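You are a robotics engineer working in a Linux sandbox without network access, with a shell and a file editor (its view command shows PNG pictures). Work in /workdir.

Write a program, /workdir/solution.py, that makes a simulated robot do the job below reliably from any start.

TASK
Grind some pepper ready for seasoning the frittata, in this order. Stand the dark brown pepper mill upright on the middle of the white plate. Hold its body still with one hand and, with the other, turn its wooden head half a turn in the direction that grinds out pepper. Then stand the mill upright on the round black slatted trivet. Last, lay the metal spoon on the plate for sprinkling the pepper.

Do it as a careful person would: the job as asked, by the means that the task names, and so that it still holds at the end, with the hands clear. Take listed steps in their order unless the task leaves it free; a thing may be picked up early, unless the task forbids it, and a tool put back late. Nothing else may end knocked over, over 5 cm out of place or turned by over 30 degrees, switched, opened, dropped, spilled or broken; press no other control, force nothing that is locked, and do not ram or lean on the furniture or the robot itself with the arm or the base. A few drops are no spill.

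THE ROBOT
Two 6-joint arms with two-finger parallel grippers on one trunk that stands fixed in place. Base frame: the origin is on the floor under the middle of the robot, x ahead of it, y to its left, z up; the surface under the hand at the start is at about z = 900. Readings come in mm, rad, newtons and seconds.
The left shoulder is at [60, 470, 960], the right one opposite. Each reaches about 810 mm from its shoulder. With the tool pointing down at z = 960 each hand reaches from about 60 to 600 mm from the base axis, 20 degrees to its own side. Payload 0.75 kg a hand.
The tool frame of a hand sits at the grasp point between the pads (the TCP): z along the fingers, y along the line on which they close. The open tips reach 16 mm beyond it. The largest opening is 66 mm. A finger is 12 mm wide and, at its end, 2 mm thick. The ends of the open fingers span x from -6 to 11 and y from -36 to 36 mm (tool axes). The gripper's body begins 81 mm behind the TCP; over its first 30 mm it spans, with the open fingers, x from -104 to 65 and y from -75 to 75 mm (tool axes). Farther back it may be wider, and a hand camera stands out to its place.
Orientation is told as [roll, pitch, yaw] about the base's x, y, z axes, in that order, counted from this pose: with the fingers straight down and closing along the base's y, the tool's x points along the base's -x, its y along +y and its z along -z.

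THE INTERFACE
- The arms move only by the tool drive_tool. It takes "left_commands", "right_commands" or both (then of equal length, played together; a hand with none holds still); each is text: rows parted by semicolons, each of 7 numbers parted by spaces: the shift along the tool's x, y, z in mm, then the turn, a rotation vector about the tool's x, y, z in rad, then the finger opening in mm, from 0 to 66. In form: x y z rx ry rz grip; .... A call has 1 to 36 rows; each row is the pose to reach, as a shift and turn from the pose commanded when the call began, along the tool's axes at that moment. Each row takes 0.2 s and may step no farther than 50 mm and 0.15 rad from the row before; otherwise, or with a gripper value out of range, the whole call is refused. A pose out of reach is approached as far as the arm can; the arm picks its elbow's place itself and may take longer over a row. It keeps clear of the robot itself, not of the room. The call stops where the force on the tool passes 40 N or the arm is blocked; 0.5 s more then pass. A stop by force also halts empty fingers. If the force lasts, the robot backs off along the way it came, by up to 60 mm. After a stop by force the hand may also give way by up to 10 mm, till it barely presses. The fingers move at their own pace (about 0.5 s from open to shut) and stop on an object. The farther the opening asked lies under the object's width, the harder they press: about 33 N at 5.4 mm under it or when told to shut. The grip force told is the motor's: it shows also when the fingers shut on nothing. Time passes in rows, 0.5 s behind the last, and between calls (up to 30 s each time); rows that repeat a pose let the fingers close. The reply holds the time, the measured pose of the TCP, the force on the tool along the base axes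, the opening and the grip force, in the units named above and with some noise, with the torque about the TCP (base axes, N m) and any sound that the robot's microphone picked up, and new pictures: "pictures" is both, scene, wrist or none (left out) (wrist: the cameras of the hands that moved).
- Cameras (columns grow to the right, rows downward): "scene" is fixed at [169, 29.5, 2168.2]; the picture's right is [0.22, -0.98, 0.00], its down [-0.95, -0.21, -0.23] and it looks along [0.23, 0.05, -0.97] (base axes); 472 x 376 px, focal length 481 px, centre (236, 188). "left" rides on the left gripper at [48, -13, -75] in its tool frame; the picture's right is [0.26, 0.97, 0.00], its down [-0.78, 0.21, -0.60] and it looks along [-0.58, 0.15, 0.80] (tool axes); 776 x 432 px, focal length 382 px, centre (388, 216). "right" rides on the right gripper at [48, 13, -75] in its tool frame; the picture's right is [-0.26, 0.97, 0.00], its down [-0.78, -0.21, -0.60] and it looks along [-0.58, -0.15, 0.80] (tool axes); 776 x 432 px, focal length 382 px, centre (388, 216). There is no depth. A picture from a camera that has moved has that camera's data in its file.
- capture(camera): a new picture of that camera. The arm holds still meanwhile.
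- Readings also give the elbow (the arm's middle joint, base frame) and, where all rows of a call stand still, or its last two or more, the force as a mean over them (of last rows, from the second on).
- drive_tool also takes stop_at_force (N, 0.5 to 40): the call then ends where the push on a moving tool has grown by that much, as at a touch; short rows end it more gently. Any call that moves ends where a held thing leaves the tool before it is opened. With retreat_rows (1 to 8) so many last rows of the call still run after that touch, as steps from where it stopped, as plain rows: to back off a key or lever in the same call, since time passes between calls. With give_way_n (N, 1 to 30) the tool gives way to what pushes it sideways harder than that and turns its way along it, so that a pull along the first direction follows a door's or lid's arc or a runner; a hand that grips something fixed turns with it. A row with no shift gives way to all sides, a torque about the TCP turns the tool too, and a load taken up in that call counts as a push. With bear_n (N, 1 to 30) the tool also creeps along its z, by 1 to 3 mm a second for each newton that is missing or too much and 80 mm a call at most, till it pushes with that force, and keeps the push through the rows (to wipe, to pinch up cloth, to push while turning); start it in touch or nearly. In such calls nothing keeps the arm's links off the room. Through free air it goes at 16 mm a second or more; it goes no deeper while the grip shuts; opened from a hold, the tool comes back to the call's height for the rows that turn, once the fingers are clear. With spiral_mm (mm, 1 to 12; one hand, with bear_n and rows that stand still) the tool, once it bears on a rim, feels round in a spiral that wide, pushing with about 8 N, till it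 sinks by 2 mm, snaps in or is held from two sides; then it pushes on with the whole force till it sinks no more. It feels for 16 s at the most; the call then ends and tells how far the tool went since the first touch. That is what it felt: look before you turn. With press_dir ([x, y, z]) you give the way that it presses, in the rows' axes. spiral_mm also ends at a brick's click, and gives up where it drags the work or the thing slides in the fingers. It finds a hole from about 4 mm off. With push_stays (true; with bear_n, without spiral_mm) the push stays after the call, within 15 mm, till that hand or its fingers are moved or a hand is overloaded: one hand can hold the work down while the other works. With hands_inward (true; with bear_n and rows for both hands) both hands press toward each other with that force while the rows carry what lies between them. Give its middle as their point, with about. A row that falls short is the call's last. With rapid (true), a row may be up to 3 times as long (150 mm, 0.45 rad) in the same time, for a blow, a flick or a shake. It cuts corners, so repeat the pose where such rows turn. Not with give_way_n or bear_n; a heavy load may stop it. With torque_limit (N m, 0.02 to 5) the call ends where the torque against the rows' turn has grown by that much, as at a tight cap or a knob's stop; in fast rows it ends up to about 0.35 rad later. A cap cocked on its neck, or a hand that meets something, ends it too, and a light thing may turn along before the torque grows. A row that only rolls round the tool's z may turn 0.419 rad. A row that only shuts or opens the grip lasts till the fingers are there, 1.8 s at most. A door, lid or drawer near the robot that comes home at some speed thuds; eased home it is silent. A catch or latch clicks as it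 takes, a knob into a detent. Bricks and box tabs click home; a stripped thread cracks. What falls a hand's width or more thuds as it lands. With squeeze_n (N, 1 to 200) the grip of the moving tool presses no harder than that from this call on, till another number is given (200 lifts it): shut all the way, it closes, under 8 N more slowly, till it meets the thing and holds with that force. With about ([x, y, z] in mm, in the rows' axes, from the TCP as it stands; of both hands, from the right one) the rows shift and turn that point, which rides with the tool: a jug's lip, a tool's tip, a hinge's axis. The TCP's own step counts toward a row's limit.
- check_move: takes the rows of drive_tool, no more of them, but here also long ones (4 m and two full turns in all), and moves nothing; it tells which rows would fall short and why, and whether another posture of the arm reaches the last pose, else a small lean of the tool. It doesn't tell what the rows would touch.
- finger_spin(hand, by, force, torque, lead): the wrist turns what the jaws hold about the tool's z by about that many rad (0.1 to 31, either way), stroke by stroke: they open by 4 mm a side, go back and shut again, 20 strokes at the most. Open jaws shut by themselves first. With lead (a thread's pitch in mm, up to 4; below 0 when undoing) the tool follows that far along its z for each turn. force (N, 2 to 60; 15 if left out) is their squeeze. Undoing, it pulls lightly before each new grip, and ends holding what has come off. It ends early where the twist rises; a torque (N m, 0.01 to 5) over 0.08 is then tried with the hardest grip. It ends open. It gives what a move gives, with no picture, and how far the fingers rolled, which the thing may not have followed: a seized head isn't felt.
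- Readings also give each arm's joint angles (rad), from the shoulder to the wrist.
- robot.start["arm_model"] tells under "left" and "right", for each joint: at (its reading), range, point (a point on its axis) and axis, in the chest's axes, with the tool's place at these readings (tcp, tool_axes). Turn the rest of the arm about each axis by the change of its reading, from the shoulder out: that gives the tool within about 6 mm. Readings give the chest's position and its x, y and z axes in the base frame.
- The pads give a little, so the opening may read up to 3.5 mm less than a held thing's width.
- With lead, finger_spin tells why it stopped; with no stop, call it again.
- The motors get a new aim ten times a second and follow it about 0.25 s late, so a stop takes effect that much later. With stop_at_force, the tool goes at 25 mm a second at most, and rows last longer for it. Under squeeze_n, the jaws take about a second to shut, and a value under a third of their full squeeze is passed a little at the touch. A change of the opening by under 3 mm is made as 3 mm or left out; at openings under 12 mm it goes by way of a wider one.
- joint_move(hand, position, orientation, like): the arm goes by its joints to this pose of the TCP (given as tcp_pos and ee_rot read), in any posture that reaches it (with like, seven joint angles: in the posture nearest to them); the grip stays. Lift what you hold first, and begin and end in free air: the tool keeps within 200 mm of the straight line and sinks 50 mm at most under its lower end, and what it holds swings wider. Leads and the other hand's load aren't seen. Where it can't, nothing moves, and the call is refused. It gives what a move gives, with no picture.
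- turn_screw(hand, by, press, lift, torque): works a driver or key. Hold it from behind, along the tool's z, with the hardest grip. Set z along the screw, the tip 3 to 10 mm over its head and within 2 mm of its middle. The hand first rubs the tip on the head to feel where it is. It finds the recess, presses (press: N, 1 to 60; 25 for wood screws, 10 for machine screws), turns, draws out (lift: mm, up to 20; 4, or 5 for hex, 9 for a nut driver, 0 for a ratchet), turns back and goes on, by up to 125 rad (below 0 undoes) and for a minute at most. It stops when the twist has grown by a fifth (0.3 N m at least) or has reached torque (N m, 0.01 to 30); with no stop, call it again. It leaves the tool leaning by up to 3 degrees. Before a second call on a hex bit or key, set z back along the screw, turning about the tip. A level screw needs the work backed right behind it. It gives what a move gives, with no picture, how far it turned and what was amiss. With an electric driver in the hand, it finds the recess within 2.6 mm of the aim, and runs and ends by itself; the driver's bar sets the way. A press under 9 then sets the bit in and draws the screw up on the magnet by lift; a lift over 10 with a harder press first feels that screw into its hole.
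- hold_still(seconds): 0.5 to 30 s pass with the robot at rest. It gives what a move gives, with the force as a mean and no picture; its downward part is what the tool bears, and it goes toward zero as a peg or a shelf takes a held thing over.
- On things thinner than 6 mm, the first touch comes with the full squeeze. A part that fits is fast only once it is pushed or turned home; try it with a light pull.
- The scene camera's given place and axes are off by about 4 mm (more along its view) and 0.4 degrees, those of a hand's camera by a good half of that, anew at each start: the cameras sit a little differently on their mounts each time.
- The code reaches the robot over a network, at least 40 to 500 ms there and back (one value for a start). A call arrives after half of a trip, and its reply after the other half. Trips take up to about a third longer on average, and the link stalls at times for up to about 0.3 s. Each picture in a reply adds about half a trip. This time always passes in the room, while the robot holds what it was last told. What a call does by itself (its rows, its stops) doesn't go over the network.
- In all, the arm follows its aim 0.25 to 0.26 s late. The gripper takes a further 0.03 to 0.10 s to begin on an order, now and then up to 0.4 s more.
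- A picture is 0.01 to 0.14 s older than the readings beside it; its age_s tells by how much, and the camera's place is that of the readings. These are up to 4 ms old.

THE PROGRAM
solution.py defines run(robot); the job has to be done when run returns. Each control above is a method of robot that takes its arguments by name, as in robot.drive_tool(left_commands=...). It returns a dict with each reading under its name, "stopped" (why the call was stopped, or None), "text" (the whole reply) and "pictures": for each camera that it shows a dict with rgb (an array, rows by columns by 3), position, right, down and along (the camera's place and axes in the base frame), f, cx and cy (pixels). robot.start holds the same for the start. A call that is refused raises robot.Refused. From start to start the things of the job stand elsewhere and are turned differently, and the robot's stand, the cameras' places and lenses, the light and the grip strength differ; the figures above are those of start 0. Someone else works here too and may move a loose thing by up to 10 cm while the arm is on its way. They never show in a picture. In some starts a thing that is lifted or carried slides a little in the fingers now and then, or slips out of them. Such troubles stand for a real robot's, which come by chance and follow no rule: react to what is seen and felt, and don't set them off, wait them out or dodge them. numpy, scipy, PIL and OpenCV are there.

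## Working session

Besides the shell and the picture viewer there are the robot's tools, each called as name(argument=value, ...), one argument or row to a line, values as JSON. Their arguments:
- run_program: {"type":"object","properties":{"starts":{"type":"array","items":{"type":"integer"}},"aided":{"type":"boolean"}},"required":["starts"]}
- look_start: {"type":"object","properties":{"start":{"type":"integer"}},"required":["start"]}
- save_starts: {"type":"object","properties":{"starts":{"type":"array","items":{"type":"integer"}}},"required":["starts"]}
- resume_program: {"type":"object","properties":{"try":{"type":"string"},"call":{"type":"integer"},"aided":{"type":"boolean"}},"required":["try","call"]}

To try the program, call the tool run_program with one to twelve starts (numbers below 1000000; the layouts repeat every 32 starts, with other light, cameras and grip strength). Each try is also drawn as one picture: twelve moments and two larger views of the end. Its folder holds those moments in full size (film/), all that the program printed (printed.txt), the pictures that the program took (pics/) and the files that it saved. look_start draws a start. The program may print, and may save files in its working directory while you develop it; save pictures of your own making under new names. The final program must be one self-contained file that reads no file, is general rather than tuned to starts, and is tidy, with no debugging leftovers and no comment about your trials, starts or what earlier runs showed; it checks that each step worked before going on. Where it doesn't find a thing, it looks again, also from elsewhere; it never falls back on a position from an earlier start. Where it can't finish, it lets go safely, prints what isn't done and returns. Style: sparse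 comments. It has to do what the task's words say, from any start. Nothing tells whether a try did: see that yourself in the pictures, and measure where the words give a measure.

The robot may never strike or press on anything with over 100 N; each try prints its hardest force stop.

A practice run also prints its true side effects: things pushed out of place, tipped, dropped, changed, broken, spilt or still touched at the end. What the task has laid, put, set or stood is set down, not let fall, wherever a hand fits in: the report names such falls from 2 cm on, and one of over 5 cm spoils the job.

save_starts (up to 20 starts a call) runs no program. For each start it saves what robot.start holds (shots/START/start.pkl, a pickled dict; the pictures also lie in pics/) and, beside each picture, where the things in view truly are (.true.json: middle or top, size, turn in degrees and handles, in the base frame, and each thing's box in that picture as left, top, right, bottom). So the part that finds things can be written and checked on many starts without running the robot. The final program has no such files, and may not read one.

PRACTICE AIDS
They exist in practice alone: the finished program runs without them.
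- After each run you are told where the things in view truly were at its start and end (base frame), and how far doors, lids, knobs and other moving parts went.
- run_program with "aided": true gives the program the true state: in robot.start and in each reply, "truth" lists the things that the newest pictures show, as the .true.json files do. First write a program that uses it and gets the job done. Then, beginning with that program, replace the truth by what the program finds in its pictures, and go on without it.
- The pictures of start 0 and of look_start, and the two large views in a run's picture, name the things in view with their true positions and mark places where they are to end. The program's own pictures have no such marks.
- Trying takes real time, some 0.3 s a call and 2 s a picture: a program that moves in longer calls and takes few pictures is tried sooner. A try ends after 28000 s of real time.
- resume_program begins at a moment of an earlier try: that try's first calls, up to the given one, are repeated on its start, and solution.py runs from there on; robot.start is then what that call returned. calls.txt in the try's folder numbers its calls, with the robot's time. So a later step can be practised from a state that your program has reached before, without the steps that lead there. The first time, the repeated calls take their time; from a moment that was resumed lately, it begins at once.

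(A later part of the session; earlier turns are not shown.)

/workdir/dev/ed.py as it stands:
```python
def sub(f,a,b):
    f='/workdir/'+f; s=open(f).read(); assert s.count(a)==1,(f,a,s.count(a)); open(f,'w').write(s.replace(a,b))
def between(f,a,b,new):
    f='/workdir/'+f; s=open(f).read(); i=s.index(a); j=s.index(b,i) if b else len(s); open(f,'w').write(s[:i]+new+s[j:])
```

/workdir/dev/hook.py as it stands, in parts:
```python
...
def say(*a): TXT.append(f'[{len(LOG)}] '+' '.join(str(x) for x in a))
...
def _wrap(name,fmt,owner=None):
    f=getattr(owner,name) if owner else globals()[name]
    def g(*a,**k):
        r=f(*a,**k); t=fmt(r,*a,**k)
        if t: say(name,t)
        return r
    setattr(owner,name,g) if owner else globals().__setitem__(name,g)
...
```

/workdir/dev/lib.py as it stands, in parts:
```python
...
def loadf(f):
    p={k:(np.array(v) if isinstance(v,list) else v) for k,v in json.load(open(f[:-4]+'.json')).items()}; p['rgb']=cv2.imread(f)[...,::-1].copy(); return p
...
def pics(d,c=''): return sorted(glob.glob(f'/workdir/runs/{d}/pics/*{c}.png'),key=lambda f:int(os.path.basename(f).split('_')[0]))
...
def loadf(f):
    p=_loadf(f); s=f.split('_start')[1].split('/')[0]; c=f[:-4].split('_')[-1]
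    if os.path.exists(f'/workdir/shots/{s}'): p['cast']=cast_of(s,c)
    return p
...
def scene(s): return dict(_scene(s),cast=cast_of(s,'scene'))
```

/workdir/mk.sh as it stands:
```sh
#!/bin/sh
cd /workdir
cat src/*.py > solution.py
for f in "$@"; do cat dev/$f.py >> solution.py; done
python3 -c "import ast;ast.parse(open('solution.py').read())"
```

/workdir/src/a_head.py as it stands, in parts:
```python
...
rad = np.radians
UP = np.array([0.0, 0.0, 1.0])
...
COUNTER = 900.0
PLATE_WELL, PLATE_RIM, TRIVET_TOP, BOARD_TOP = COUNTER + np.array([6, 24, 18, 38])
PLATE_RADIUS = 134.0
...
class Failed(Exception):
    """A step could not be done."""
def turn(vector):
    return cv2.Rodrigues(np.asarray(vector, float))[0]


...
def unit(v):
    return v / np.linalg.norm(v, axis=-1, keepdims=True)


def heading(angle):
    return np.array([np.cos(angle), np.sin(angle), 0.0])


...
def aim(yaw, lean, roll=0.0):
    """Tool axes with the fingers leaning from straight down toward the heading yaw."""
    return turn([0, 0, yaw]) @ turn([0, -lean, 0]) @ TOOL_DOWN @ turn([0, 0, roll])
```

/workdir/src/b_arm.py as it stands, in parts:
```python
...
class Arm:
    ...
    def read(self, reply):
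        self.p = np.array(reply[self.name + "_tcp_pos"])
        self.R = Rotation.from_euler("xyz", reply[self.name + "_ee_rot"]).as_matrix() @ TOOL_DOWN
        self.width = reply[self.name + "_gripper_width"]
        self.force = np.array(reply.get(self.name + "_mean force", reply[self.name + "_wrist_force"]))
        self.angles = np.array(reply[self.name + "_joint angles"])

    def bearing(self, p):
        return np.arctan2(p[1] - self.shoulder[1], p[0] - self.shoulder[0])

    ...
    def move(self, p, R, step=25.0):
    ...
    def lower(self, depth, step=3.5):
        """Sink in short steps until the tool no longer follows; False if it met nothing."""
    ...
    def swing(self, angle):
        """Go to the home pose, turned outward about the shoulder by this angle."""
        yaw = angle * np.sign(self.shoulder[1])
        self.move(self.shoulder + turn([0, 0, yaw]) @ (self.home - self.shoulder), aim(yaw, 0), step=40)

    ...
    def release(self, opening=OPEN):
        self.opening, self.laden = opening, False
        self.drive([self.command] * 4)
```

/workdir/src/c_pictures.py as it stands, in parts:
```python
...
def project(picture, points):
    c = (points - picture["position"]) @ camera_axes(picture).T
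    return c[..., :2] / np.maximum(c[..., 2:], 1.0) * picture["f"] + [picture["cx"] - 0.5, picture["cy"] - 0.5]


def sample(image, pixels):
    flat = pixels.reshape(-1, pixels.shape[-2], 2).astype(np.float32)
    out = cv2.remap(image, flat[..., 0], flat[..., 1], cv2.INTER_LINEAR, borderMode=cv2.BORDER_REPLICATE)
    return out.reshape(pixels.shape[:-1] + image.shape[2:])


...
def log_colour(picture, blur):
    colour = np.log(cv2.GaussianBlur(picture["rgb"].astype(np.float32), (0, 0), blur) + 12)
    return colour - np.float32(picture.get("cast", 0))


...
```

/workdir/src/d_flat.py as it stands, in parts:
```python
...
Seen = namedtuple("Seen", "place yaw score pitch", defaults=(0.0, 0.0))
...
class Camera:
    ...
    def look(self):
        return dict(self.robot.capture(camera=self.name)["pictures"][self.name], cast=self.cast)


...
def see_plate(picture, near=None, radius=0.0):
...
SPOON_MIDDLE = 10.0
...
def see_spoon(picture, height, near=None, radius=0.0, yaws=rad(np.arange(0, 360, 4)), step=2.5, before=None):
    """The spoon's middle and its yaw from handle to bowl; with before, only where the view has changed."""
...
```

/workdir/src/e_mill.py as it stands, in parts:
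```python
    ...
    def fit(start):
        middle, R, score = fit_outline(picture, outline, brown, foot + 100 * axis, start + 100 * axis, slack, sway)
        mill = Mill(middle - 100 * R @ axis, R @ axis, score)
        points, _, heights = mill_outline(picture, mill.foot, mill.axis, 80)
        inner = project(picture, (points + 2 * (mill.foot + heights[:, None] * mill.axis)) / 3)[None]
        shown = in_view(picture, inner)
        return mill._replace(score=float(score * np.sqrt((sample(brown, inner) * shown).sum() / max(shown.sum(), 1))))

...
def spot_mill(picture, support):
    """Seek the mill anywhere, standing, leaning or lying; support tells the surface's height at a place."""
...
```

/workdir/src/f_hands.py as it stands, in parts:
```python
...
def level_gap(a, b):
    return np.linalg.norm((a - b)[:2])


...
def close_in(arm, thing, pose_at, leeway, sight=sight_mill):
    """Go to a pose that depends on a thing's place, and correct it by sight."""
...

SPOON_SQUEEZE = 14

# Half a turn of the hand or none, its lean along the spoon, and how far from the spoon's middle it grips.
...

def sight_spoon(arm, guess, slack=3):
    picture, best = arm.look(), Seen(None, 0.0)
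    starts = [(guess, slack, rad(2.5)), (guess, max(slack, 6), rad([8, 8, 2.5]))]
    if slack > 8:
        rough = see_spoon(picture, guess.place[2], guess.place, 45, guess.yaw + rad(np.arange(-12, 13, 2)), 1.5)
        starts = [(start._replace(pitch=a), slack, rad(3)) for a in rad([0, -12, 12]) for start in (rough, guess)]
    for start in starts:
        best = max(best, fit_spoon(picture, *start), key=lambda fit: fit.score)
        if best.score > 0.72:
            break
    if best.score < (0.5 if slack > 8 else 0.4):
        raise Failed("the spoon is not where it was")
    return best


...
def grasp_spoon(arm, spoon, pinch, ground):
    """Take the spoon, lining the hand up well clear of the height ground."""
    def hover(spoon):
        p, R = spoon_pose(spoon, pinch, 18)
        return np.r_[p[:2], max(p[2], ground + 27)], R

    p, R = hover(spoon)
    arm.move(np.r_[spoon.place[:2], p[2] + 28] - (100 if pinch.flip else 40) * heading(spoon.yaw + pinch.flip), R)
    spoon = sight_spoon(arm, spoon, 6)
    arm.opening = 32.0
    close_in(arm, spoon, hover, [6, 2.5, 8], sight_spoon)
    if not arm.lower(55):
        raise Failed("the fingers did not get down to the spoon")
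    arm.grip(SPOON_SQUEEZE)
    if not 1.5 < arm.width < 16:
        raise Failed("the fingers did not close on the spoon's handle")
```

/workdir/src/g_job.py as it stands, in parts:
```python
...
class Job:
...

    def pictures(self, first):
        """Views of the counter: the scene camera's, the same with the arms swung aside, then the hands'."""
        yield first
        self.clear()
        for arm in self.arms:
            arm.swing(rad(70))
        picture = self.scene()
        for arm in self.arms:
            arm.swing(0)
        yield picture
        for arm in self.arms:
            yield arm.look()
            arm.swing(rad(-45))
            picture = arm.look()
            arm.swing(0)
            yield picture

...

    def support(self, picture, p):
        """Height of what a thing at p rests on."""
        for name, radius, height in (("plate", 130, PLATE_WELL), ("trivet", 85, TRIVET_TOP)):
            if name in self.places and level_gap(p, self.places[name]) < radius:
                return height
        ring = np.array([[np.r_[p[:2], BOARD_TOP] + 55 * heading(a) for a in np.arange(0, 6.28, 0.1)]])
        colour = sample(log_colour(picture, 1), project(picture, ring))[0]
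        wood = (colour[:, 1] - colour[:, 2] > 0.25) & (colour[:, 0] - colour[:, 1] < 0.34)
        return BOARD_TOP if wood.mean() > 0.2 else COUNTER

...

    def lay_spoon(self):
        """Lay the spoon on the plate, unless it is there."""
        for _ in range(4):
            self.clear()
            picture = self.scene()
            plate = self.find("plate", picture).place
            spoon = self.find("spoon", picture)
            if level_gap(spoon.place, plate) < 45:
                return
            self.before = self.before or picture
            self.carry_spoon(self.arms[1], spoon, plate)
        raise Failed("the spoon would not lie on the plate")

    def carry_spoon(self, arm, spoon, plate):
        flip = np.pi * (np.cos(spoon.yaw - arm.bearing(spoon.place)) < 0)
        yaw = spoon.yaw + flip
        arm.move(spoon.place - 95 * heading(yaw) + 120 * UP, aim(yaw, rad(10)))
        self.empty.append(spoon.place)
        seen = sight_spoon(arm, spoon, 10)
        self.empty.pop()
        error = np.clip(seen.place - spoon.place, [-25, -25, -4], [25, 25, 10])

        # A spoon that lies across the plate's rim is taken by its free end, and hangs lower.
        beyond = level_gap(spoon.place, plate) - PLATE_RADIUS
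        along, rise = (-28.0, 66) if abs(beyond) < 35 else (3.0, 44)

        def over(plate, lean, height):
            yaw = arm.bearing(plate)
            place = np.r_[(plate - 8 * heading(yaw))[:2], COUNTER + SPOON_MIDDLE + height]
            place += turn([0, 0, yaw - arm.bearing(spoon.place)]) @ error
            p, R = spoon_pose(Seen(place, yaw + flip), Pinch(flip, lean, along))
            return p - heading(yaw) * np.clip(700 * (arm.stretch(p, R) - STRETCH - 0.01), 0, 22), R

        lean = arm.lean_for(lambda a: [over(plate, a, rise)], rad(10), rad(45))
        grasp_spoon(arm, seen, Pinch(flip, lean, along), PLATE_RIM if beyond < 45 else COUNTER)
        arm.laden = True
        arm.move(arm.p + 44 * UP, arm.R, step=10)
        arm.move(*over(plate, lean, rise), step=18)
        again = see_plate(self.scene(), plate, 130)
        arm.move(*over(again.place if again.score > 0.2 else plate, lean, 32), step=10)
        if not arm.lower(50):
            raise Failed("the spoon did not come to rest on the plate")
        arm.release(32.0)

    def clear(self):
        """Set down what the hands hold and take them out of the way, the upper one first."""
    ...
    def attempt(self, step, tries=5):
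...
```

run_program(
  starts=[216,218,219,212,220,222,215,217],
  aided=true,
)

```text
start 216: the program ran to its end; ended at 363 s after 210 calls; force stops 0; side effects: none; picture: runs/036_start216/film.png
truly, at the start (base frame, mm): pepper mill middle [592.0, 68.0, 1001.0], turned -90.0 degrees; dinner plate middle [385.0, 50.0, 912.0], turned -90.0 degrees; pepper mill head middle [592.0, 68.0, 1090.0], turned to 0.0 degrees (shut 0.0, open 360.0); trivet top [417.0, 355.0, 918.0], turned -62.0 degrees; spoon middle [405.0, -295.0, 909.0], turned -103.0 degrees; trivet middle [417.0, 355.0, 909.0], turned -62.0 degrees; salt mill head middle [630.0, -510.0, 1052.0], turned to 0.0 degrees (shut 0.0, open 360.0); oven temperature dial middle [219.0, 530.0, 796.0], turned to 0.0 degrees (shut 0.0, open 260.0); salt mill middle [630.0, -510.0, 963.0], turned -90.0 degrees; back left burner knob middle [598.0, 308.0, 917.0], turned to 0.0 degrees (shut 0.0, open 180.0)
truly, at the end (base frame, mm): pepper mill middle [592.0, 68.0, 1001.0], turned -90.0 degrees; dinner plate middle [385.0, 50.0, 912.0], turned -90.0 degrees; pepper mill head middle [592.0, 68.0, 1090.0], turned to 0.0 degrees (shut 0.0, open 360.0); trivet top [417.0, 355.0, 918.0], turned -62.0 degrees; spoon middle [412.0, -291.0, 909.0], turned -106.0 degrees; trivet middle [417.0, 355.0, 909.0], turned -62.0 degrees; salt mill nut middle [630.0, -510.0, 1084.0], turned to 0.0 degrees (shut 0.0, open 180.0); salt mill head middle [630.0, -510.0, 1052.0], turned to 0.0 degrees (shut 0.0, open 360.0); oven temperature dial middle [219.0, 530.0, 796.0], turned to 0.0 degrees (shut 0.0, open 260.0); salt mill middle [630.0, -510.0, 963.0], turned -90.0 degrees; back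 left burner knob middle [598.0, 308.0, 917.0], turned to 0.0 degrees (shut 0.0, open 180.0)
truly, parts that move: pepper mill head turns from 0 (shut) to 360 (open) degrees: 0 at the start, 0 to 0 on the way, 0 at the end; salt mill head turns from 0 (shut) to 360 (open) degrees: 0 at the start, 0 to 0 on the way, 0 at the end; oven temperature dial turns from 0 (shut) to 260 (open) degrees: 0 at the start, 0 to 0 on the way, 0 at the end; back left burner knob turns from 0 (shut) to 180 (open) degrees: 0 at the start, 0 to 0 on the way, 0 at the end; salt mill nut turns from 0 (shut) to 180 (open) degrees: 0 at the start, 0 to 0 on the way, 0 at the end

start 218: the program ran to its end; ended at 325 s after 216 calls; force stops 0; side effects: none; picture: runs/036_start218/film.png
truly, at the start (base frame, mm): pepper mill middle [592.0, 68.0, 1001.0], turned -90.0 degrees; dinner plate middle [385.0, 50.0, 912.0], turned -90.0 degrees; pepper mill head middle [592.0, 68.0, 1090.0], turned to 0.0 degrees (shut 0.0, open 360.0); trivet top [459.0, 362.0, 918.0], turned -87.0 degrees; spoon middle [371.0, -248.0, 909.0], turned -160.0 degrees; trivet middle [459.0, 362.0, 909.0], turned -87.0 degrees; salt mill nut middle [630.0, -510.0, 1084.0], turned to 0.0 degrees (shut 0.0, open 180.0); salt mill head middle [630.0, -510.0, 1052.0], turned to 0.0 degrees (shut 0.0, open 360.0); salt mill middle [630.0, -510.0, 963.0], turned -90.0 degrees; back left burner knob middle [598.0, 308.0, 917.0], turned to 0.0 degrees (shut 0.0, open 180.0)
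truly, at the end (base frame, mm): pepper mill middle [592.0, 68.0, 1001.0], turned -90.0 degrees; dinner plate middle [385.0, 50.0, 912.0], turned -90.0 degrees; pepper mill head middle [592.0, 68.0, 1090.0], turned to 0.0 degrees (shut 0.0, open 360.0); trivet top [459.0, 362.0, 918.0], turned -87.0 degrees; spoon middle [371.0, -250.0, 909.0], turned 178.0 degrees; trivet middle [459.0, 362.0, 909.0], turned -87.0 degrees; salt mill nut middle [630.0, -510.0, 1084.0], turned to 0.0 degrees (shut 0.0, open 180.0); salt mill head middle [630.0, -510.0, 1052.0], turned to 0.0 degrees (shut 0.0, open 360.0); salt mill middle [630.0, -510.0, 963.0], turned -90.0 degrees; back left burner knob middle [598.0, 308.0, 917.0], turned to 0.0 degrees (shut 0.0, open 180.0)
truly, parts that move: pepper mill head turns from 0 (shut) to 360 (open) degrees: 0 at the start, 0 to 0 on the way, 0 at the end; salt mill nut turns from 0 (shut) to 180 (open) degrees: 0 at the start, 0 to 0 on the way, 0 at the end; salt mill head turns from 0 (shut) to 360 (open) degrees: 0 at the start, 0 to 0 on the way, 0 at the end; back left burner knob turns from 0 (shut) to 180 (open) degrees: 0 at the start, 0 to 0 on the way, 0 at the end; pepper mill nut turns from 0 (shut) to 180 (open) degrees: 0 at the start, 0 to 0 on the way, 0 at the end

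start 219: the program ran to its end; ended at 288 s after 190 calls; force stops 0; side effects: none; picture: runs/036_start219/film.png
truly, at the start (base frame, mm): pepper mill middle [592.0, 68.0, 1001.0], turned -90.0 degrees; dinner plate middle [363.0, 39.0, 912.0], turned -5.0 degrees; pepper mill head middle [592.0, 68.0, 1090.0], turned to 0.0 degrees (shut 0.0, open 360.0); trivet top [348.0, 391.0, 918.0], turned 51.0 degrees; spoon middle [388.0, -230.0, 909.0], turned -73.0 degrees; trivet middle [348.0, 391.0, 909.0], turned 51.0 degrees; salt mill head middle [630.0, -510.0, 1052.0], turned to 0.0 degrees (shut 0.0, open 360.0); oven temperature dial middle [219.0, 530.0, 796.0], turned to 0.0 degrees (shut 0.0, open 260.0); salt mill middle [630.0, -510.0, 963.0], turned -90.0 degrees; back left burner knob middle [598.0, 308.0, 917.0], turned to 0.0 degrees (shut 0.0, open 180.0)
truly, at the end (base frame, mm): pepper mill middle [592.0, 68.0, 1001.0], turned -90.0 degrees; dinner plate middle [363.0, 39.0, 912.0], turned -5.0 degrees; pepper mill head middle [592.0, 68.0, 1090.0], turned to 0.0 degrees (shut 0.0, open 360.0); trivet top [348.0, 391.0, 918.0], turned 51.0 degrees; spoon middle [460.0, -289.0, 909.0], turned -79.0 degrees; trivet middle [348.0, 391.0, 909.0], turned 51.0 degrees; salt mill nut middle [630.0, -510.0, 1084.0], turned to 0.0 degrees (shut 0.0, open 180.0); salt mill head middle [630.0, -510.0, 1052.0], turned to 0.0 degrees (shut 0.0, open 360.0); oven temperature dial middle [219.0, 530.0, 796.0], turned to 0.0 degrees (shut 0.0, open 260.0); salt mill middle [630.0, -510.0, 963.0], turned -90.0 degrees; back left burner knob middle [598.0, 308.0, 917.0], turned to 0.0 degrees (shut 0.0, open 180.0)
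truly, parts that move: pepper mill head turns from 0 (shut) to 360 (open) degrees: 0 at the start, 0 to 0 on the way, 0 at the end; salt mill head turns from 0 (shut) to 360 (open) degrees: 0 at the start, 0 to 0 on the way, 0 at the end; oven temperature dial turns from 0 (shut) to 260 (open) degrees: 0 at the start, 0 to 0 on the way, 0 at the end; back left burner knob turns from 0 (shut) to 180 (open) degrees: 0 at the start, 0 to 0 on the way, 0 at the end; top drawer unit drawer slides from 0 (shut) to 475 (open) mm: 0 at the start, 0 to 0 on the way, 0 at the end; salt mill nut turns from 0 (shut) to 180 (open) degrees: 0 at the start, 0 to 0 on the way, 0 at the end

start 212: the program ran to its end; ended at 309 s after 215 calls; force stops 0; side effects: none; picture: runs/036_start212/film.png
truly, at the start (base frame, mm): pepper mill middle [592.0, 68.0, 1001.0], turned -90.0 degrees; dinner plate middle [385.0, 50.0, 912.0], turned -90.0 degrees; pepper mill head middle [592.0, 68.0, 1090.0], turned to 0.0 degrees (shut 0.0, open 360.0); trivet top [337.0, 365.0, 918.0], turned -144.0 degrees; spoon middle [328.0, -198.0, 909.0], turned 13.0 degrees; trivet middle [337.0, 365.0, 909.0], turned -144.0 degrees; salt mill head middle [630.0, -510.0, 1052.0], turned to 0.0 degrees (shut 0.0, open 360.0); oven temperature dial middle [219.0, 530.0, 796.0], turned to 0.0 degrees (shut 0.0, open 260.0); salt mill middle [630.0, -510.0, 963.0], turned -90.0 degrees; back left burner knob middle [598.0, 308.0, 917.0], turned to 0.0 degrees (shut 0.0, open 180.0)
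truly, at the end (base frame, mm): pepper mill middle [592.0, 68.0, 1001.0], turned -90.0 degrees; dinner plate middle [385.0, 50.0, 912.0], turned -90.0 degrees; pepper mill head middle [592.0, 68.0, 1090.0], turned to 0.0 degrees (shut 0.0, open 360.0); trivet top [337.0, 365.0, 918.0], turned -144.0 degrees; spoon middle [329.0, -193.0, 909.0], turned 14.0 degrees; trivet middle [337.0, 365.0, 909.0], turned -144.0 degrees; salt mill nut middle [630.0, -510.0, 1084.0], turned to 0.0 degrees (shut 0.0, open 180.0); salt mill head middle [630.0, -510.0, 1052.0], turned to 0.0 degrees (shut 0.0, open 360.0); oven temperature dial middle [219.0, 530.0, 796.0], turned to 0.0 degrees (shut 0.0, open 260.0); salt mill middle [630.0, -510.0, 963.0], turned -90.0 degrees; back left burner knob middle [598.0, 308.0, 917.0], turned to 0.0 degrees (shut 0.0, open 180.0)
truly, parts that move: pepper mill head turns from 0 (shut) to 360 (open) degrees: 0 at the start, 0 to 0 on the way, 0 at the end; salt mill head turns from 0 (shut) to 360 (open) degrees: 0 at the start, 0 to 0 on the way, 0 at the end; oven temperature dial turns from 0 (shut) to 260 (open) degrees: 0 at the start, 0 to 0 on the way, 0 at the end; back left burner knob turns from 0 (shut) to 180 (open) degrees: 0 at the start, 0 to 0 on the way, 0 at the end; top drawer unit drawer slides from 0 (shut) to 475 (open) mm: 0 at the start, 0 to 0 on the way, 0 at the end; pepper mill nut turns from 0 (shut) to 180 (open) degrees: 0 at the start, 0 to 0 on the way, 0 at the end; salt mill nut turns from 0 (shut) to 180 (open) degrees: 0 at the start, 0 to 0 on the way, 0 at the end

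start 220: the program ran to its end; ended at 327 s after 209 calls; force stops 0; side effects: none; picture: runs/036_start220/film.png
truly, at the start (base frame, mm): pepper mill middle [592.0, 68.0, 1001.0], turned -90.0 degrees; dinner plate middle [385.0, 50.0, 912.0], turned -90.0 degrees; pepper mill head middle [592.0, 68.0, 1090.0], turned to 0.0 degrees (shut 0.0, open 360.0); trivet top [365.0, 342.0, 918.0], turned 96.0 degrees; spoon middle [305.0, -239.0, 909.0], turned -145.0 degrees; trivet middle [365.0, 342.0, 909.0], turned 96.0 degrees; salt mill head middle [630.0, -510.0, 1052.0], turned to 0.0 degrees (shut 0.0, open 360.0); oven temperature dial middle [219.0, 530.0, 796.0], turned to 0.0 degrees (shut 0.0, open 260.0); salt mill middle [630.0, -510.0, 963.0], turned -90.0 degrees; back left burner knob middle [598.0, 308.0, 917.0], turned to 0.0 degrees (shut 0.0, open 180.0)
truly, at the end (base frame, mm): pepper mill middle [592.0, 68.0, 1001.0], turned -90.0 degrees; dinner plate middle [385.0, 50.0, 912.0], turned -90.0 degrees; pepper mill head middle [592.0, 68.0, 1090.0], turned to 0.0 degrees (shut 0.0, open 360.0); trivet top [365.0, 342.0, 918.0], turned 96.0 degrees; spoon middle [315.0, -250.0, 909.0], turned -148.0 degrees; trivet middle [365.0, 342.0, 909.0], turned 96.0 degrees; salt mill nut middle [630.0, -510.0, 1084.0], turned to 0.0 degrees (shut 0.0, open 180.0); salt mill head middle [630.0, -510.0, 1052.0], turned to 0.0 degrees (shut 0.0, open 360.0); oven temperature dial middle [219.0, 530.0, 796.0], turned to 0.0 degrees (shut 0.0, open 260.0); salt mill middle [630.0, -510.0, 963.0], turned -90.0 degrees; back left burner knob middle [598.0, 308.0, 917.0], turned to 0.0 degrees (shut 0.0, open 180.0)
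truly, parts that move: pepper mill head turns from 0 (shut) to 360 (open) degrees: 0 at the start, 0 to 0 on the way, 0 at the end; salt mill head turns from 0 (shut) to 360 (open) degrees: 0 at the start, 0 to 0 on the way, 0 at the end; oven temperature dial turns from 0 (shut) to 260 (open) degrees: 0 at the start, 0 to 0 on the way, 0 at the end; back left burner knob turns from 0 (shut) to 180 (open) degrees: 0 at the start, 0 to 0 on the way, 0 at the end; top drawer unit drawer slides from 0 (shut) to 475 (open) mm: 0 at the start, 0 to 0 on the way, 0 at the end; salt mill nut turns from 0 (shut) to 180 (open) degrees: 0 at the start, 0 to 0 on the way, 0 at the end

start 222: the program ran to its end; ended at 292 s after 217 calls; force stops 0; side effects: none; picture: runs/036_start222/film.png
truly, at the start (base frame, mm): pepper mill middle [592.0, 68.0, 1001.0], turned -90.0 degrees; dinner plate middle [356.0, 40.0, 912.0], turned -178.0 degrees; pepper mill head middle [592.0, 68.0, 1090.0], turned to 0.0 degrees (shut 0.0, open 360.0); trivet top [395.0, 358.0, 918.0], turned 78.0 degrees; spoon middle [297.0, -220.0, 909.0], turned -145.0 degrees; trivet middle [395.0, 358.0, 909.0], turned 78.0 degrees; salt mill head middle [630.0, -510.0, 1052.0], turned to 0.0 degrees (shut 0.0, open 360.0); oven temperature dial middle [219.0, 530.0, 796.0], turned to 0.0 degrees (shut 0.0, open 260.0); salt mill middle [630.0, -510.0, 963.0], turned -90.0 degrees; back left burner knob middle [598.0, 308.0, 917.0], turned to 0.0 degrees (shut 0.0, open 180.0)
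truly, at the end (base frame, mm): pepper mill middle [592.0, 68.0, 1001.0], turned -90.0 degrees; dinner plate middle [356.0, 40.0, 912.0], turned -178.0 degrees; pepper mill head middle [592.0, 68.0, 1090.0], turned to 0.0 degrees (shut 0.0, open 360.0); trivet top [395.0, 358.0, 918.0], turned 78.0 degrees; spoon middle [288.0, -203.0, 909.0], turned -136.0 degrees; trivet middle [395.0, 358.0, 909.0], turned 78.0 degrees; salt mill nut middle [630.0, -510.0, 1084.0], turned to 0.0 degrees (shut 0.0, open 180.0); salt mill head middle [630.0, -510.0, 1052.0], turned to 0.0 degrees (shut 0.0, open 360.0); oven temperature dial middle [219.0, 530.0, 796.0], turned to 0.0 degrees (shut 0.0, open 260.0); salt mill middle [630.0, -510.0, 963.0], turned -90.0 degrees; back left burner knob middle [598.0, 308.0, 917.0], turned to 0.0 degrees (shut 0.0, open 180.0)
truly, parts that move: pepper mill head turns from 0 (shut) to 360 (open) degrees: 0 at the start, 0 to 0 on the way, 0 at the end; salt mill head turns from 0 (shut) to 360 (open) degrees: 0 at the start, 0 to 0 on the way, 0 at the end; oven temperature dial turns from 0 (shut) to 260 (open) degrees: 0 at the start, 0 to 0 on the way, 0 at the end; back left burner knob turns from 0 (shut) to 180 (open) degrees: 0 at the start, 0 to 0 on the way, 0 at the end; top drawer unit drawer slides from 0 (shut) to 475 (open) mm: 0 at the start, 0 to 0 on the way, 0 at the end; pepper mill nut turns from 0 (shut) to 180 (open) degrees: 0 at the start, 0 to 0 on the way, 0 at the end; salt mill nut turns from 0 (shut) to 180 (open) degrees: 0 at the start, 0 to 0 on the way, 0 at the end

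start 215: the program ran to its end; ended at 295 s after 194 calls; force stops 0; side effects: none; picture: runs/036_start215/film.png
truly, at the start (base frame, mm): pepper mill middle [592.0, 68.0, 1001.0], turned -90.0 degrees; dinner plate middle [385.0, 50.0, 912.0], turned -90.0 degrees; pepper mill head middle [592.0, 68.0, 1090.0], turned to 0.0 degrees (shut 0.0, open 360.0); trivet top [323.0, 330.0, 918.0], turned -2.0 degrees; spoon middle [451.0, -272.0, 909.0], turned -107.0 degrees; trivet middle [323.0, 330.0, 909.0], turned -2.0 degrees; salt mill head middle [630.0, -510.0, 1052.0], turned to 0.0 degrees (shut 0.0, open 360.0); oven temperature dial middle [219.0, 530.0, 796.0], turned to 0.0 degrees (shut 0.0, open 260.0); salt mill middle [630.0, -510.0, 963.0], turned -90.0 degrees; back left burner knob middle [598.0, 308.0, 917.0], turned to 0.0 degrees (shut 0.0, open 180.0)
truly, at the end (base frame, mm): pepper mill middle [592.0, 68.0, 1001.0], turned -90.0 degrees; dinner plate middle [385.0, 50.0, 912.0], turned -90.0 degrees; pepper mill head middle [592.0, 68.0, 1090.0], turned to 0.0 degrees (shut 0.0, open 360.0); trivet top [323.0, 330.0, 918.0], turned -2.0 degrees; spoon middle [444.0, -217.0, 909.0], turned -102.0 degrees; trivet middle [323.0, 330.0, 909.0], turned -2.0 degrees; salt mill nut middle [630.0, -510.0, 1084.0], turned to 0.0 degrees (shut 0.0, open 180.0); salt mill head middle [630.0, -510.0, 1052.0], turned to 0.0 degrees (shut 0.0, open 360.0); oven temperature dial middle [219.0, 530.0, 796.0], turned to 0.0 degrees (shut 0.0, open 260.0); salt mill middle [630.0, -510.0, 963.0], turned -90.0 degrees; back left burner knob middle [598.0, 308.0, 917.0], turned to 0.0 degrees (shut 0.0, open 180.0)
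truly, parts that move: pepper mill head turns from 0 (shut) to 360 (open) degrees: 0 at the start, 0 to 0 on the way, 0 at the end; salt mill head turns from 0 (shut) to 360 (open) degrees: 0 at the start, 0 to 0 on the way, 0 at the end; oven temperature dial turns from 0 (shut) to 260 (open) degrees: 0 at the start, 0 to 0 on the way, 0 at the end; back left burner knob turns from 0 (shut) to 180 (open) degrees: 0 at the start, 0 to 0 on the way, 0 at the end; pepper mill nut turns from 0 (shut) to 180 (open) degrees: 0 at the start, 0 to 0 on the way, 0 at the end; salt mill nut turns from 0 (shut) to 180 (open) degrees: 0 at the start, 0 to 0 on the way, 0 at the end

start 217: the program ran to its end; ended at 271 s after 188 calls; force stops 0; side effects: none; picture: runs/036_start217/film.png
truly, at the start (base frame, mm): pepper mill middle [592.0, 118.0, 1001.0], turned -90.0 degrees; dinner plate middle [370.0, 85.0, 912.0], turned 94.0 degrees; pepper mill head middle [592.0, 118.0, 1090.0], turned to 0.0 degrees (shut 0.0, open 360.0); trivet top [424.0, 429.0, 918.0], turned -96.0 degrees; spoon middle [418.0, -220.0, 909.0], turned 68.0 degrees; trivet middle [424.0, 429.0, 909.0], turned -96.0 degrees; salt mill nut middle [630.0, -460.0, 1084.0], turned to 0.0 degrees (shut 0.0, open 180.0); salt mill head middle [630.0, -460.0, 1052.0], turned to 0.0 degrees (shut 0.0, open 360.0); salt mill middle [630.0, -460.0, 963.0], turned -90.0 degrees; oven temperature dial middle [219.0, 580.0, 796.0], turned to 0.0 degrees (shut 0.0, open 260.0); back left burner knob middle [598.0, 358.0, 917.0], turned to 0.0 degrees (shut 0.0, open 180.0); front left burner knob middle [658.0, 358.0, 917.0], turned to 0.0 degrees (shut 0.0, open 180.0)
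truly, at the end (base frame, mm): pepper mill middle [592.0, 118.0, 1001.0], turned -90.0 degrees; dinner plate middle [370.0, 85.0, 912.0], turned 94.0 degrees; pepper mill head middle [592.0, 118.0, 1090.0], turned to 0.0 degrees (shut 0.0, open 360.0); trivet top [424.0, 429.0, 918.0], turned -96.0 degrees; spoon middle [430.0, -224.0, 909.0], turned 79.0 degrees; trivet middle [424.0, 429.0, 909.0], turned -96.0 degrees; salt mill nut middle [630.0, -460.0, 1084.0], turned to 0.0 degrees (shut 0.0, open 180.0); salt mill head middle [630.0, -460.0, 1052.0], turned to 0.0 degrees (shut 0.0, open 360.0); oven temperature dial middle [219.0, 580.0, 796.0], turned to 0.0 degrees (shut 0.0, open 260.0); back left burner knob middle [598.0, 358.0, 917.0], turned to 0.0 degrees (shut 0.0, open 180.0); salt mill middle [630.0, -460.0, 963.0], turned -90.0 degrees; front left burner knob middle [658.0, 358.0, 917.0], turned to 0.0 degrees (shut 0.0, open 180.0)
truly, parts that move: pepper mill head turns from 0 (shut) to 360 (open) degrees: 0 at the start, 0 to 0 on the way, 0 at the end; salt mill nut turns from 0 (shut) to 180 (open) degrees: 0 at the start, 0 to 0 on the way, 0 at the end; salt mill head turns from 0 (shut) to 360 (open) degrees: 0 at the start, 0 to 0 on the way, 0 at the end; oven temperature dial turns from 0 (shut) to 260 (open) degrees: 0 at the start, 0 to 0 on the way, 0 at the end; back left burner knob turns from 0 (shut) to 180 (open) degrees: 0 at the start, 0 to 0 on the way, 0 at the end; front left burner knob turns from 0 (shut) to 180 (open) degrees: 0 at the start, 0 to 0 on the way, 0 at the end
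```

```bash
cd /workdir && for d in runs/036_*; do sed "s/^P/${d: -3}/" $d/pinch.txt; done | sort -k2,2 -s
```

```text
212 0 flip 0 sc 0.86 off 1.0 dz 0.0 hand 2.8 spoon 0.0 tilt 22 w 4.7
212 0 flip 0 sc 0.85 off 1.0 dz 0.0 hand -0.6 spoon 0.1 tilt 14 w 4.7
215 0 FAILED the spoon is not where it was
215 0 flip 1 sc 0.82 off 1.8 dz 0.0 hand 1.7 spoon 1.0 tilt 3 w 5.9
216 0 flip 1 sc 0.81 off 1.5 dz 0.0 hand -2.0 spoon -3.1 tilt 14 w 6.0
216 0 flip 1 sc 0.79 off 0.2 dz 0.0 hand -1.7 spoon -2.0 tilt 11 w 5.9
217 0 flip 0 sc 0.76 off -3.0 dz 0.0 hand 0.1 spoon 0.0 tilt 1 w 5.8
217 0 flip 0 sc 0.50 off -4.0 dz 0.0 hand 2.3 spoon 0.9 tilt 16 w 4.1
218 0 flip 1 sc 0.76 off -1.2 dz 0.0 hand -2.8 spoon 0.6 tilt 85 w 0.2
218 0 flip 1 sc 0.70 off 0.4 dz 0.0 hand -3.9 spoon -5.0 tilt 13 w 5.5
219 0 flip 1 sc 0.76 off 3.1 dz 0.0 hand 0.1 spoon -2.2 tilt 22 w 5.6
219 0 flip 1 sc 0.75 off 1.5 dz 0.0 hand -1.0 spoon -3.0 tilt 1 w 6.3
220 0 flip 1 sc 0.82 off 1.4 dz 0.0 hand -0.7 spoon -1.4 tilt 11 w 5.9
220 0 flip 1 sc 0.82 off 0.5 dz 0.0 hand -2.1 spoon -4.3 tilt 15 w 6.2
222 0 flip 1 sc 0.81 off 0.3 dz 0.0 hand 0.4 spoon 0.9 tilt 12 w 4.7
222 0 flip 1 sc 0.77 off -2.2 dz 0.0 hand 1.1 spoon 4.2 tilt 17 w 5.8
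212 1 flip 0 sc 0.53 off -0.5 dz 2.9 hand 0.6 spoon 0.0 tilt 14 w 6.2
212 1 flip 0 sc 0.53 off -3.4 dz 1.6 hand 0.7 spoon 4.0 tilt 4 w 6.2
215 1 flip 1 sc 0.81 off 0.8 dz 4.0 hand -0.5 spoon 0.0 tilt 1 w 6.2
215 1 flip 1 sc 0.83 off -0.5 dz 2.1 hand 0.1 spoon 0.2 tilt 4 w 6.2
216 1 flip 1 sc 0.79 off 2.0 dz 2.5 hand -0.2 spoon -3.0 tilt 14 w 6.5
216 1 flip 1 sc 0.76 off 1.4 dz 0.7 hand -0.5 spoon -3.1 tilt 12 w 6.1
217 1 flip 0 sc 0.76 off -2.1 dz 3.6 hand -0.8 spoon -0.9 tilt 4 w 6.0
217 1 flip 0 sc 0.53 off -1.1 dz 1.7 hand -0.8 spoon -2.8 tilt 26 w 4.6
218 1 flip 1 sc 0.72 off 1.0 dz 2.5 hand 0.5 spoon -4.0 tilt 14 w 6.0
218 1 flip 1 sc 0.77 off -0.8 dz 2.9 hand 1.2 spoon -2.0 tilt 14 w 6.2
219 1 FAILED the spoon is not where it was
219 1 flip 1 sc 0.71 off 1.1 dz 2.6 hand -0.3 spoon -2.2 tilt 5 w 5.9
220 1 flip 1 sc 0.82 off 1.0 dz 2.1 hand -0.6 spoon -2.8 tilt 13 w 5.9
220 1 flip 1 sc 0.82 off 1.6 dz 2.6 hand -0.1 spoon -2.2 tilt 2 w 5.9
222 1 flip 1 sc 0.81 off -1.0 dz 3.2 hand 0.9 spoon 2.2 tilt 13 w 5.8
222 1 flip 1 sc 0.77 off -2.2 dz 4.5 hand 0.1 spoon 4.4 tilt 16 w 6.1
212 2 flip 0 sc 0.49 off -2.5 dz 5.9 hand 1.0 spoon 2.0 tilt 6 w 5.9
212 2 flip 0 sc 0.87 off -0.1 dz 0.2 hand 0.3 spoon 0.0 tilt 5 w 5.9
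215 2 flip 1 sc 0.84 off -1.4 dz 2.2 hand -0.5 spoon 0.0 tilt 3 w 6.2
215 2 flip 1 sc 0.83 off -0.4 dz 2.0 hand 0.2 spoon 1.4 tilt 1 w 5.9
216 2 flip 1 sc 0.76 off 1.3 dz 2.4 hand -0.7 spoon -1.0 tilt 6 w 6.1
216 2 flip 1 sc 0.74 off -0.3 dz 2.4 hand -1.1 spoon -2.0 tilt 14 w 6.8
217 2 flip 0 sc 0.75 off -0.4 dz 3.1 hand -1.4 spoon -3.2 tilt 15 w 6.0
217 2 flip 0 sc 0.49 off -1.3 dz 4.4 hand -0.7 spoon -3.2 tilt 17 w 5.8
218 2 flip 1 sc 0.74 off -1.4 dz 3.2 hand 1.3 spoon -1.0 tilt 14 w 6.2
218 2 flip 1 sc 0.67 off -1.7 dz 3.2 hand 0.3 spoon -1.0 tilt 13 w 6.0
219 2 flip 1 sc 0.74 off -0.2 dz 2.8 hand 0.6 spoon 0.0 tilt 16 w 5.9
219 2 flip 1 sc 0.69 off 0.5 dz 2.0 hand -0.7 spoon -1.0 tilt 3 w 5.9
220 2 flip 1 sc 0.83 off 1.6 dz 1.7 hand 0.6 spoon -2.8 tilt 14 w 5.9
220 2 flip 1 sc 0.81 off 0.3 dz 4.5 hand 0.2 spoon -0.6 tilt 4 w 5.9
222 2 flip 1 sc 0.77 off -1.9 dz 3.0 hand 0.5 spoon 3.6 tilt 19 w 6.0
222 2 flip 1 sc 0.77 off 0.4 dz 2.1 hand -0.8 spoon -0.6 tilt 17 w 5.6
212 3 flip 0 sc 0.86 off -0.6 dz 1.3 hand 1.1 spoon 0.9 tilt 2 w 7.1
212 3 flip 0 sc 0.85 off -1.9 dz 3.2 hand 0.4 spoon 2.0 tilt 4 w 7.1
215 3 flip 1 sc 0.82 off 0.3 dz 2.5 hand 0.1 spoon -0.0 tilt 5 w 7.3
215 3 flip 1 sc 0.86 off -3.1 dz 1.4 hand -0.3 spoon 1.2 tilt 14 w 6.8
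216 3 flip 1 sc 0.86 off -0.5 dz 2.3 hand -0.4 spoon 0.0 tilt 5 w 7.8
216 3 flip 1 sc 0.83 off 0.2 dz 4.2 hand -0.2 spoon -1.0 tilt 15 w 7.3
217 3 flip 0 sc 0.50 off -0.1 dz 2.7 hand 1.0 spoon -2.2 tilt 11 w 7.2
217 3 flip 0 sc 0.50 off 0.3 dz 4.9 hand -0.9 spoon -5.1 tilt 18 w 6.2
218 3 flip 1 sc 0.73 off -1.2 dz 4.7 hand 0.1 spoon -1.0 tilt 16 w 7.4
218 3 flip 1 sc 0.73 off -1.2 dz 3.3 hand -0.2 spoon -2.0 tilt 14 w 7.1
219 3 flip 1 sc 0.78 off -0.2 dz 3.0 hand -1.0 spoon -1.2 tilt 17 w 7.3
219 3 flip 1 sc 0.74 off 1.4 dz 0.5 hand -0.6 spoon -1.0 tilt 6 w 7.0
220 3 flip 1 sc 0.75 off 1.4 dz 1.4 hand -1.1 spoon -2.8 tilt 14 w 7.6
220 3 flip 1 sc 0.79 off 0.8 dz 3.5 hand -0.8 spoon -1.4 tilt 2 w 7.0
222 3 flip 1 sc 0.82 off 0.3 dz 1.2 hand -0.1 spoon 0.0 tilt 16 w 7.4
222 3 flip 1 sc 0.79 off -2.1 dz 1.7 hand 1.0 spoon 5.0 tilt 18 w 6.8
```

```bash
cd /workdir && cat > /tmp/e3.py <<'E'
exec(open('dev/ed.py').read())
sub('src/f_hands.py','SPOON_SQUEEZE = 14\n','SPOON_BALANCE, SPOON_SQUEEZE = -4.0, 14\n')
sub('src/f_hands.py','''    close_in(arm, spoon, hover, [6, 2.5, 8], sight_spoon)
    if not arm.lower(55):
        raise Failed("the fingers did not get down to the spoon")
''','''    p, R = hover(close_in(arm, spoon, hover, [6, 2.5, 8], sight_spoon))
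    if not arm.lower(55):
        raise Failed("the fingers did not get down to the spoon")

    # Tips that scrape along the counter would roll the handle onto its edge.
    if arm.p[2] < p[2] - 8 and pinch.along >= SPOON_BALANCE and not on_plate:
        arm.move(np.r_[p[:2], arm.p[2] + 3], R)
''')
E
cat > /tmp/e3.py <<'E'
exec(open('dev/ed.py').read())
between('src/f_hands.py','SPOON_SQUEEZE = 14','def sight_spoon','''SPOON_BALANCE, SPOON_SQUEEZE = -4.0, 14

# Half a turn of the hand or none, its lean along the spoon, how far from the spoon's middle it grips,
# and how far over the ground its tips close: tips that scrape along it may roll the handle onto its edge.
Pinch = namedtuple("Pinch", "flip lean along over", defaults=(0.0,))


def outside_rim(spoon, plate, alongs, half_width):
    """How far a strip over these places along the spoon stays outside the plate."""
    points = np.array([(u, v, 0) for u in alongs for v in (-half_width, half_width)]) @ turn([0, 0, spoon.yaw]).T
    return min(level_gap(spoon.place + point, plate) for point in points) - PLATE_RADIUS


def finger_room(spoon, plate, along):
    return outside_rim(spoon, plate, (along - 18, along + 18), 26)


def lies_over(picture, spoon, plate):
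    """Whether the spoon shows against the plate where the two overlap."""
    axis = np.r_[spoon.place[:2], PLATE_RIM] + np.arange(-88, 89, 2)[:, None] * heading(spoon.yaw)
    axis = axis[np.linalg.norm(axis - plate, axis=1) < PLATE_RADIUS - 14]
    if len(axis) < 3:
        return False
    light = log_colour(picture, 0.5).mean(-1)
    white = np.median(sample(light, project(picture, plate + [[110 * heading(a) for a in np.arange(0, 6.28, 0.1)]])))
    strip = axis[:, None] + np.arange(-8, 9, 2)[:, None] * heading(spoon.yaw + np.pi / 2)
    return np.median(sample(light, project(picture, strip)).min(1)) < white - 0.2


''')
sub('src/f_hands.py','''    close_in(arm, spoon, hover, [6, 2.5, 8], sight_spoon)
    if not arm.lower(55):
        raise Failed("the fingers did not get down to the spoon")
''','''    p, R = hover(close_in(arm, spoon, hover, [6, 2.5, 8], sight_spoon))
    if not arm.lower(55):
        raise Failed("the fingers did not get down to the spoon")
    if pinch.over:
        arm.move(np.r_[p[:2], arm.p[2] + pinch.over], R)
''')
s=open('src/f_hands.py').read().rstrip('\n')+'\n\n\n'; open('src/f_hands.py','w').write(s)
between('src/g_job.py','    def pictures(self, first):','    def support(','''    def views(self, first):
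        """Views of the counter: the scene camera's, the same with the arms swung aside, then the hands'."""
        yield [first]
        self.clear()
        for arm in self.arms:
            arm.swing(rad(70))
        pictures = [self.scene()]
        for arm in self.arms:
            arm.swing(0)
        yield pictures
        pictures = []
        for arm in self.arms:
            for angle in rad([-45, 0]):
                arm.swing(angle)
                pictures.append(arm.look())
        yield pictures

    def find(self, name, picture):
        see, least = {"plate": (see_plate, 0.35), "trivet": (see_trivet, 0.35), "spoon": (self.spot_spoon, 0.4),
                      "mill": (lambda picture: spot_mill(picture, lambda p: self.support(picture, p)), 0.32)}[name]
        for pictures in self.views(picture):
            fits = [fit for fit in map(see, pictures)
                    if fit.score > least and sum(level_gap(fit[0], p) < 5 for p in self.empty) < 2]
            if fits:
                found = max(fits, key=lambda fit: fit.score)
                self.places[name] = found[0]
                return found
        raise Failed(f"the {name} was not found")

    def spot_spoon(self, picture):
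        """The spoon on the plate, on the counter, or wherever it has got to since it was first seen."""
        fits = [see_spoon(picture, PLATE_WELL + 14, self.places["plate"], 70),
                see_spoon(picture, COUNTER + SPOON_MIDDLE)]
        if self.before and level_gap(picture["position"], self.before["position"]) < 1:
            moved = see_spoon(picture, COUNTER + 17, before=self.before)
            fits.append(moved._replace(score=moved.score + 0.15 * (1 - moved.score)))
        return max(fits, key=lambda fit: fit.score)

''')
between('src/g_job.py','    def lay_spoon(self):','        def over(plate, lean, height):','''    def lay_spoon(self):
        """Lay the spoon on the plate, unless it is there."""
        arm = self.arms[1]
        for _ in range(4):
            self.clear()
            picture = self.scene()
            plate = self.find("plate", picture).place
            spoon = self.find("spoon", picture)
            if level_gap(spoon.place, plate) < 45:
                return
            if not self.before:
                self.before, self.places["free"] = picture, spoon.place
            flip = np.pi * (np.cos(spoon.yaw - arm.bearing(spoon.place)) < 0)
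            arm.move(spoon.place - 95 * heading(spoon.yaw + flip) + 120 * UP, aim(spoon.yaw + flip, rad(10)))
            self.empty.append(spoon.place)
            seen = sight_spoon(arm, spoon, 10)
            self.empty.pop()
            room = min(outside_rim(spoon, plate, range(-90, 91, 10), 5), finger_room(spoon, plate, SPOON_BALANCE))
            if room < 0 and not lies_over(picture, spoon, plate):
                self.free_spoon(arm, spoon, seen, flip, plate)
            else:
                self.carry_spoon(arm, spoon, seen, flip, plate)
        raise Failed("the spoon would not lie on the plate")

    def free_spoon(self, arm, spoon, seen, flip, plate):
        """Slide the spoon out from under the plate's rim, toward where it first lay."""
        along = max((SPOON_BALANCE, 8, 20, -30, -50, -70), key=lambda u: min(finger_room(spoon, plate, u), 4))
        grasp_spoon(arm, seen, Pinch(flip, rad(10), along, 3 * (along > -30)), PLATE_RIM)
        way = (self.places["free"] - spoon.place + 20 * unit(spoon.place - plate)) * [1, 1, 0]
        arm.move(arm.p + 70 * unit(way) + 2 * UP, arm.R, step=8)
        arm.release(32.0)

    def carry_spoon(self, arm, spoon, seen, flip, plate):
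        error = np.clip(seen.place - spoon.place, [-25, -25, -4], [25, 25, 10])

        # A spoon that lies across the plate's rim is taken by its free end, and hangs lower.
        beyond = level_gap(spoon.place, plate) - PLATE_RADIUS
        along, rise = (-28.0, 66) if abs(beyond) < 35 and spoon.place[2] > COUNTER + 15 else (SPOON_BALANCE, 44)

''')
sub('src/g_job.py',"np.r_[(plate - 8 * heading(yaw))[:2], COUNTER","np.r_[plate[:2], COUNTER")
sub('src/g_job.py','''        grasp_spoon(arm, seen, Pinch(flip, lean, along), PLATE_RIM if beyond < 45 else COUNTER)
''','''        grasp_spoon(arm, seen, Pinch(flip, lean, along, 3 * (beyond > 35)), PLATE_RIM if beyond < 45 else COUNTER)
''')
sub('src/g_job.py'," if abs(beyond) < 35 and spoon.place[2] > COUNTER + 15 else"," if abs(beyond) < 35 else")
E
python3 /tmp/e3.py; ./mk.sh; cat > /tmp/t3.py <<'E'
exec(open('/workdir/dev/lib.py').read())
import re,multiprocessing as mp
R=[]
for s in range(32):
    p=scene(s); T=p['T']; pl=np.r_[T['dinner plate']['centre'][:2],924.]; sp=Seen(np.array(T['spoon']['centre']),rad(T['spoon']['yaw']))
    R.append((s,round(outside_rim(sp,pl,range(-90,91,10),5)),round(finger_room(sp,pl,-4)),round(level_gap(sp.place,pl)-134)))
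print(sorted(R,key=lambda r:min(r[1:3]))[:6])
def one(d):
    F=pics(d,'scene'); out=[]; b=loadf(F[0]); job=Job.__new__(Job)
    if '214' in d: F=[f for f in F if int(os.path.basename(f)[:3])>220][:4]; b=loadf(F[1])
    job.before=b; job.places={'plate':see_plate(b).place}
    for f in F:
        p=loadf(f); s=job.spot_spoon(p); pl=see_plate(p).place
        if s.score>.4 and outside_rim(s,pl,range(-90,91,10),5)<0: out.append(f'{os.path.basename(f)[:3]} sc {s.score:.2f} gap {level_gap(s.place,pl):.0f} over {lies_over(p,s,pl)}')
    return d,out
for r in mp.Pool(2).map(one,['027_start214']+sorted(os.path.basename(d) for d in glob.glob('runs/025_*'))): print(*r)
E
python3 /tmp/t3.py
```

```text
[(14, 28, 85, 108), (31, 38, 106, 128), (18, 45, 109, 130), (27, 48, 110, 136), (3, 66, 52, 84), (12, 54, 92, 125)]
027_start214 ['233 sc 0.48 gap 158 over False', '236 sc 0.46 gap 158 over False']
025_start33 ['038 sc 0.76 gap 148 over True', '076 sc 0.85 gap 10 over True']
025_start34 ['036 sc 0.75 gap 134 over True', '055 sc 0.44 gap 38 over True', '073 sc 0.85 gap 11 over True']
025_start36 ['039 sc 0.84 gap 177 over True', '066 sc 0.52 gap 92 over True', '087 sc 0.79 gap 15 over True']
025_start39 ['039 sc 0.79 gap 103 over True', '071 sc 0.74 gap 108 over True', '092 sc 0.47 gap 41 over True', '107 sc 0.90 gap 16 over True']
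025_start40 ['061 sc 0.46 gap 23 over True', '086 sc 0.78 gap 23 over True']
025_start42 ['035 sc 0.77 gap 142 over True', '057 sc 0.42 gap 61 over True', '075 sc 0.86 gap 12 over True']
025_start51 ['037 sc 0.72 gap 136 over True', '066 sc 0.46 gap 6 over True', '089 sc 0.84 gap 18 over True']
025_start55 ['038 sc 0.71 gap 159 over True', '079 sc 0.81 gap 11 over True']
```

```bash
cd /workdir && cat > dev/x_tuck.py <<'E'
def _run(robot):
    job=Job(robot); arm=job.arms[1]
    for k in range(3):
        try:
            job.clear()
            pic=job.scene(); plate=job.find('plate',pic).place; spoon=job.find('spoon',pic)
            job.before,job.places['free']=pic,spoon.place
            flip = np.pi * (np.cos(spoon.yaw - arm.bearing(spoon.place)) < 0); yaw = spoon.yaw + flip
            best=None
            for dx in range(-140,141,5):
                for dy in range(-40,200,5):
                    s=spoon._replace(place=spoon.place+[dx,dy,0])
                    if not (290<s.place[0]<440) or s.place[1]>plate[1]-60 or outside_rim(s,plate,range(30,95,10),18)<-12 or outside_rim(s,plate,range(-20,30,10),4)<-10 or outside_rim(s,plate,range(-90,0,10),5)<-42: continue
                    for u in(20,-4,-50):
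                        if finger_room(s,plate,u)>6:
                            c=(-outside_rim(s,plate,range(-90,91,10),5)-.1*np.hypot(dx,dy)-.3*finger_room(s,plate,-4),dx,dy,u)
                            best=max(best or c,c)
            say('TUCK',best)
            arm.move(spoon.place - 95 * heading(yaw) + 120 * UP, aim(yaw, rad(10)))
            seen = sight_spoon(arm, spoon, 10)
            grasp_spoon(arm,seen,Pinch(flip,rad(10),best[3],2*(best[3]>-30)),COUNTER)
            arm.move(arm.p+[best[1],best[2],1],arm.R,step=8); arm.release(28.); arm.move(arm.p+40*UP,arm.R)
            break
        except Failed as e: print('tuck',e)
    say('TUCKED'); print(job.attempt(job.lay_spoon),job.attempt(job.clear))
_wrap('free_spoon',lambda r,*a:'done',Job); _wrap('lies_over',lambda r,*a:str(r))
E
./mk.sh hook x_tuck
```

```text
(no output)
```

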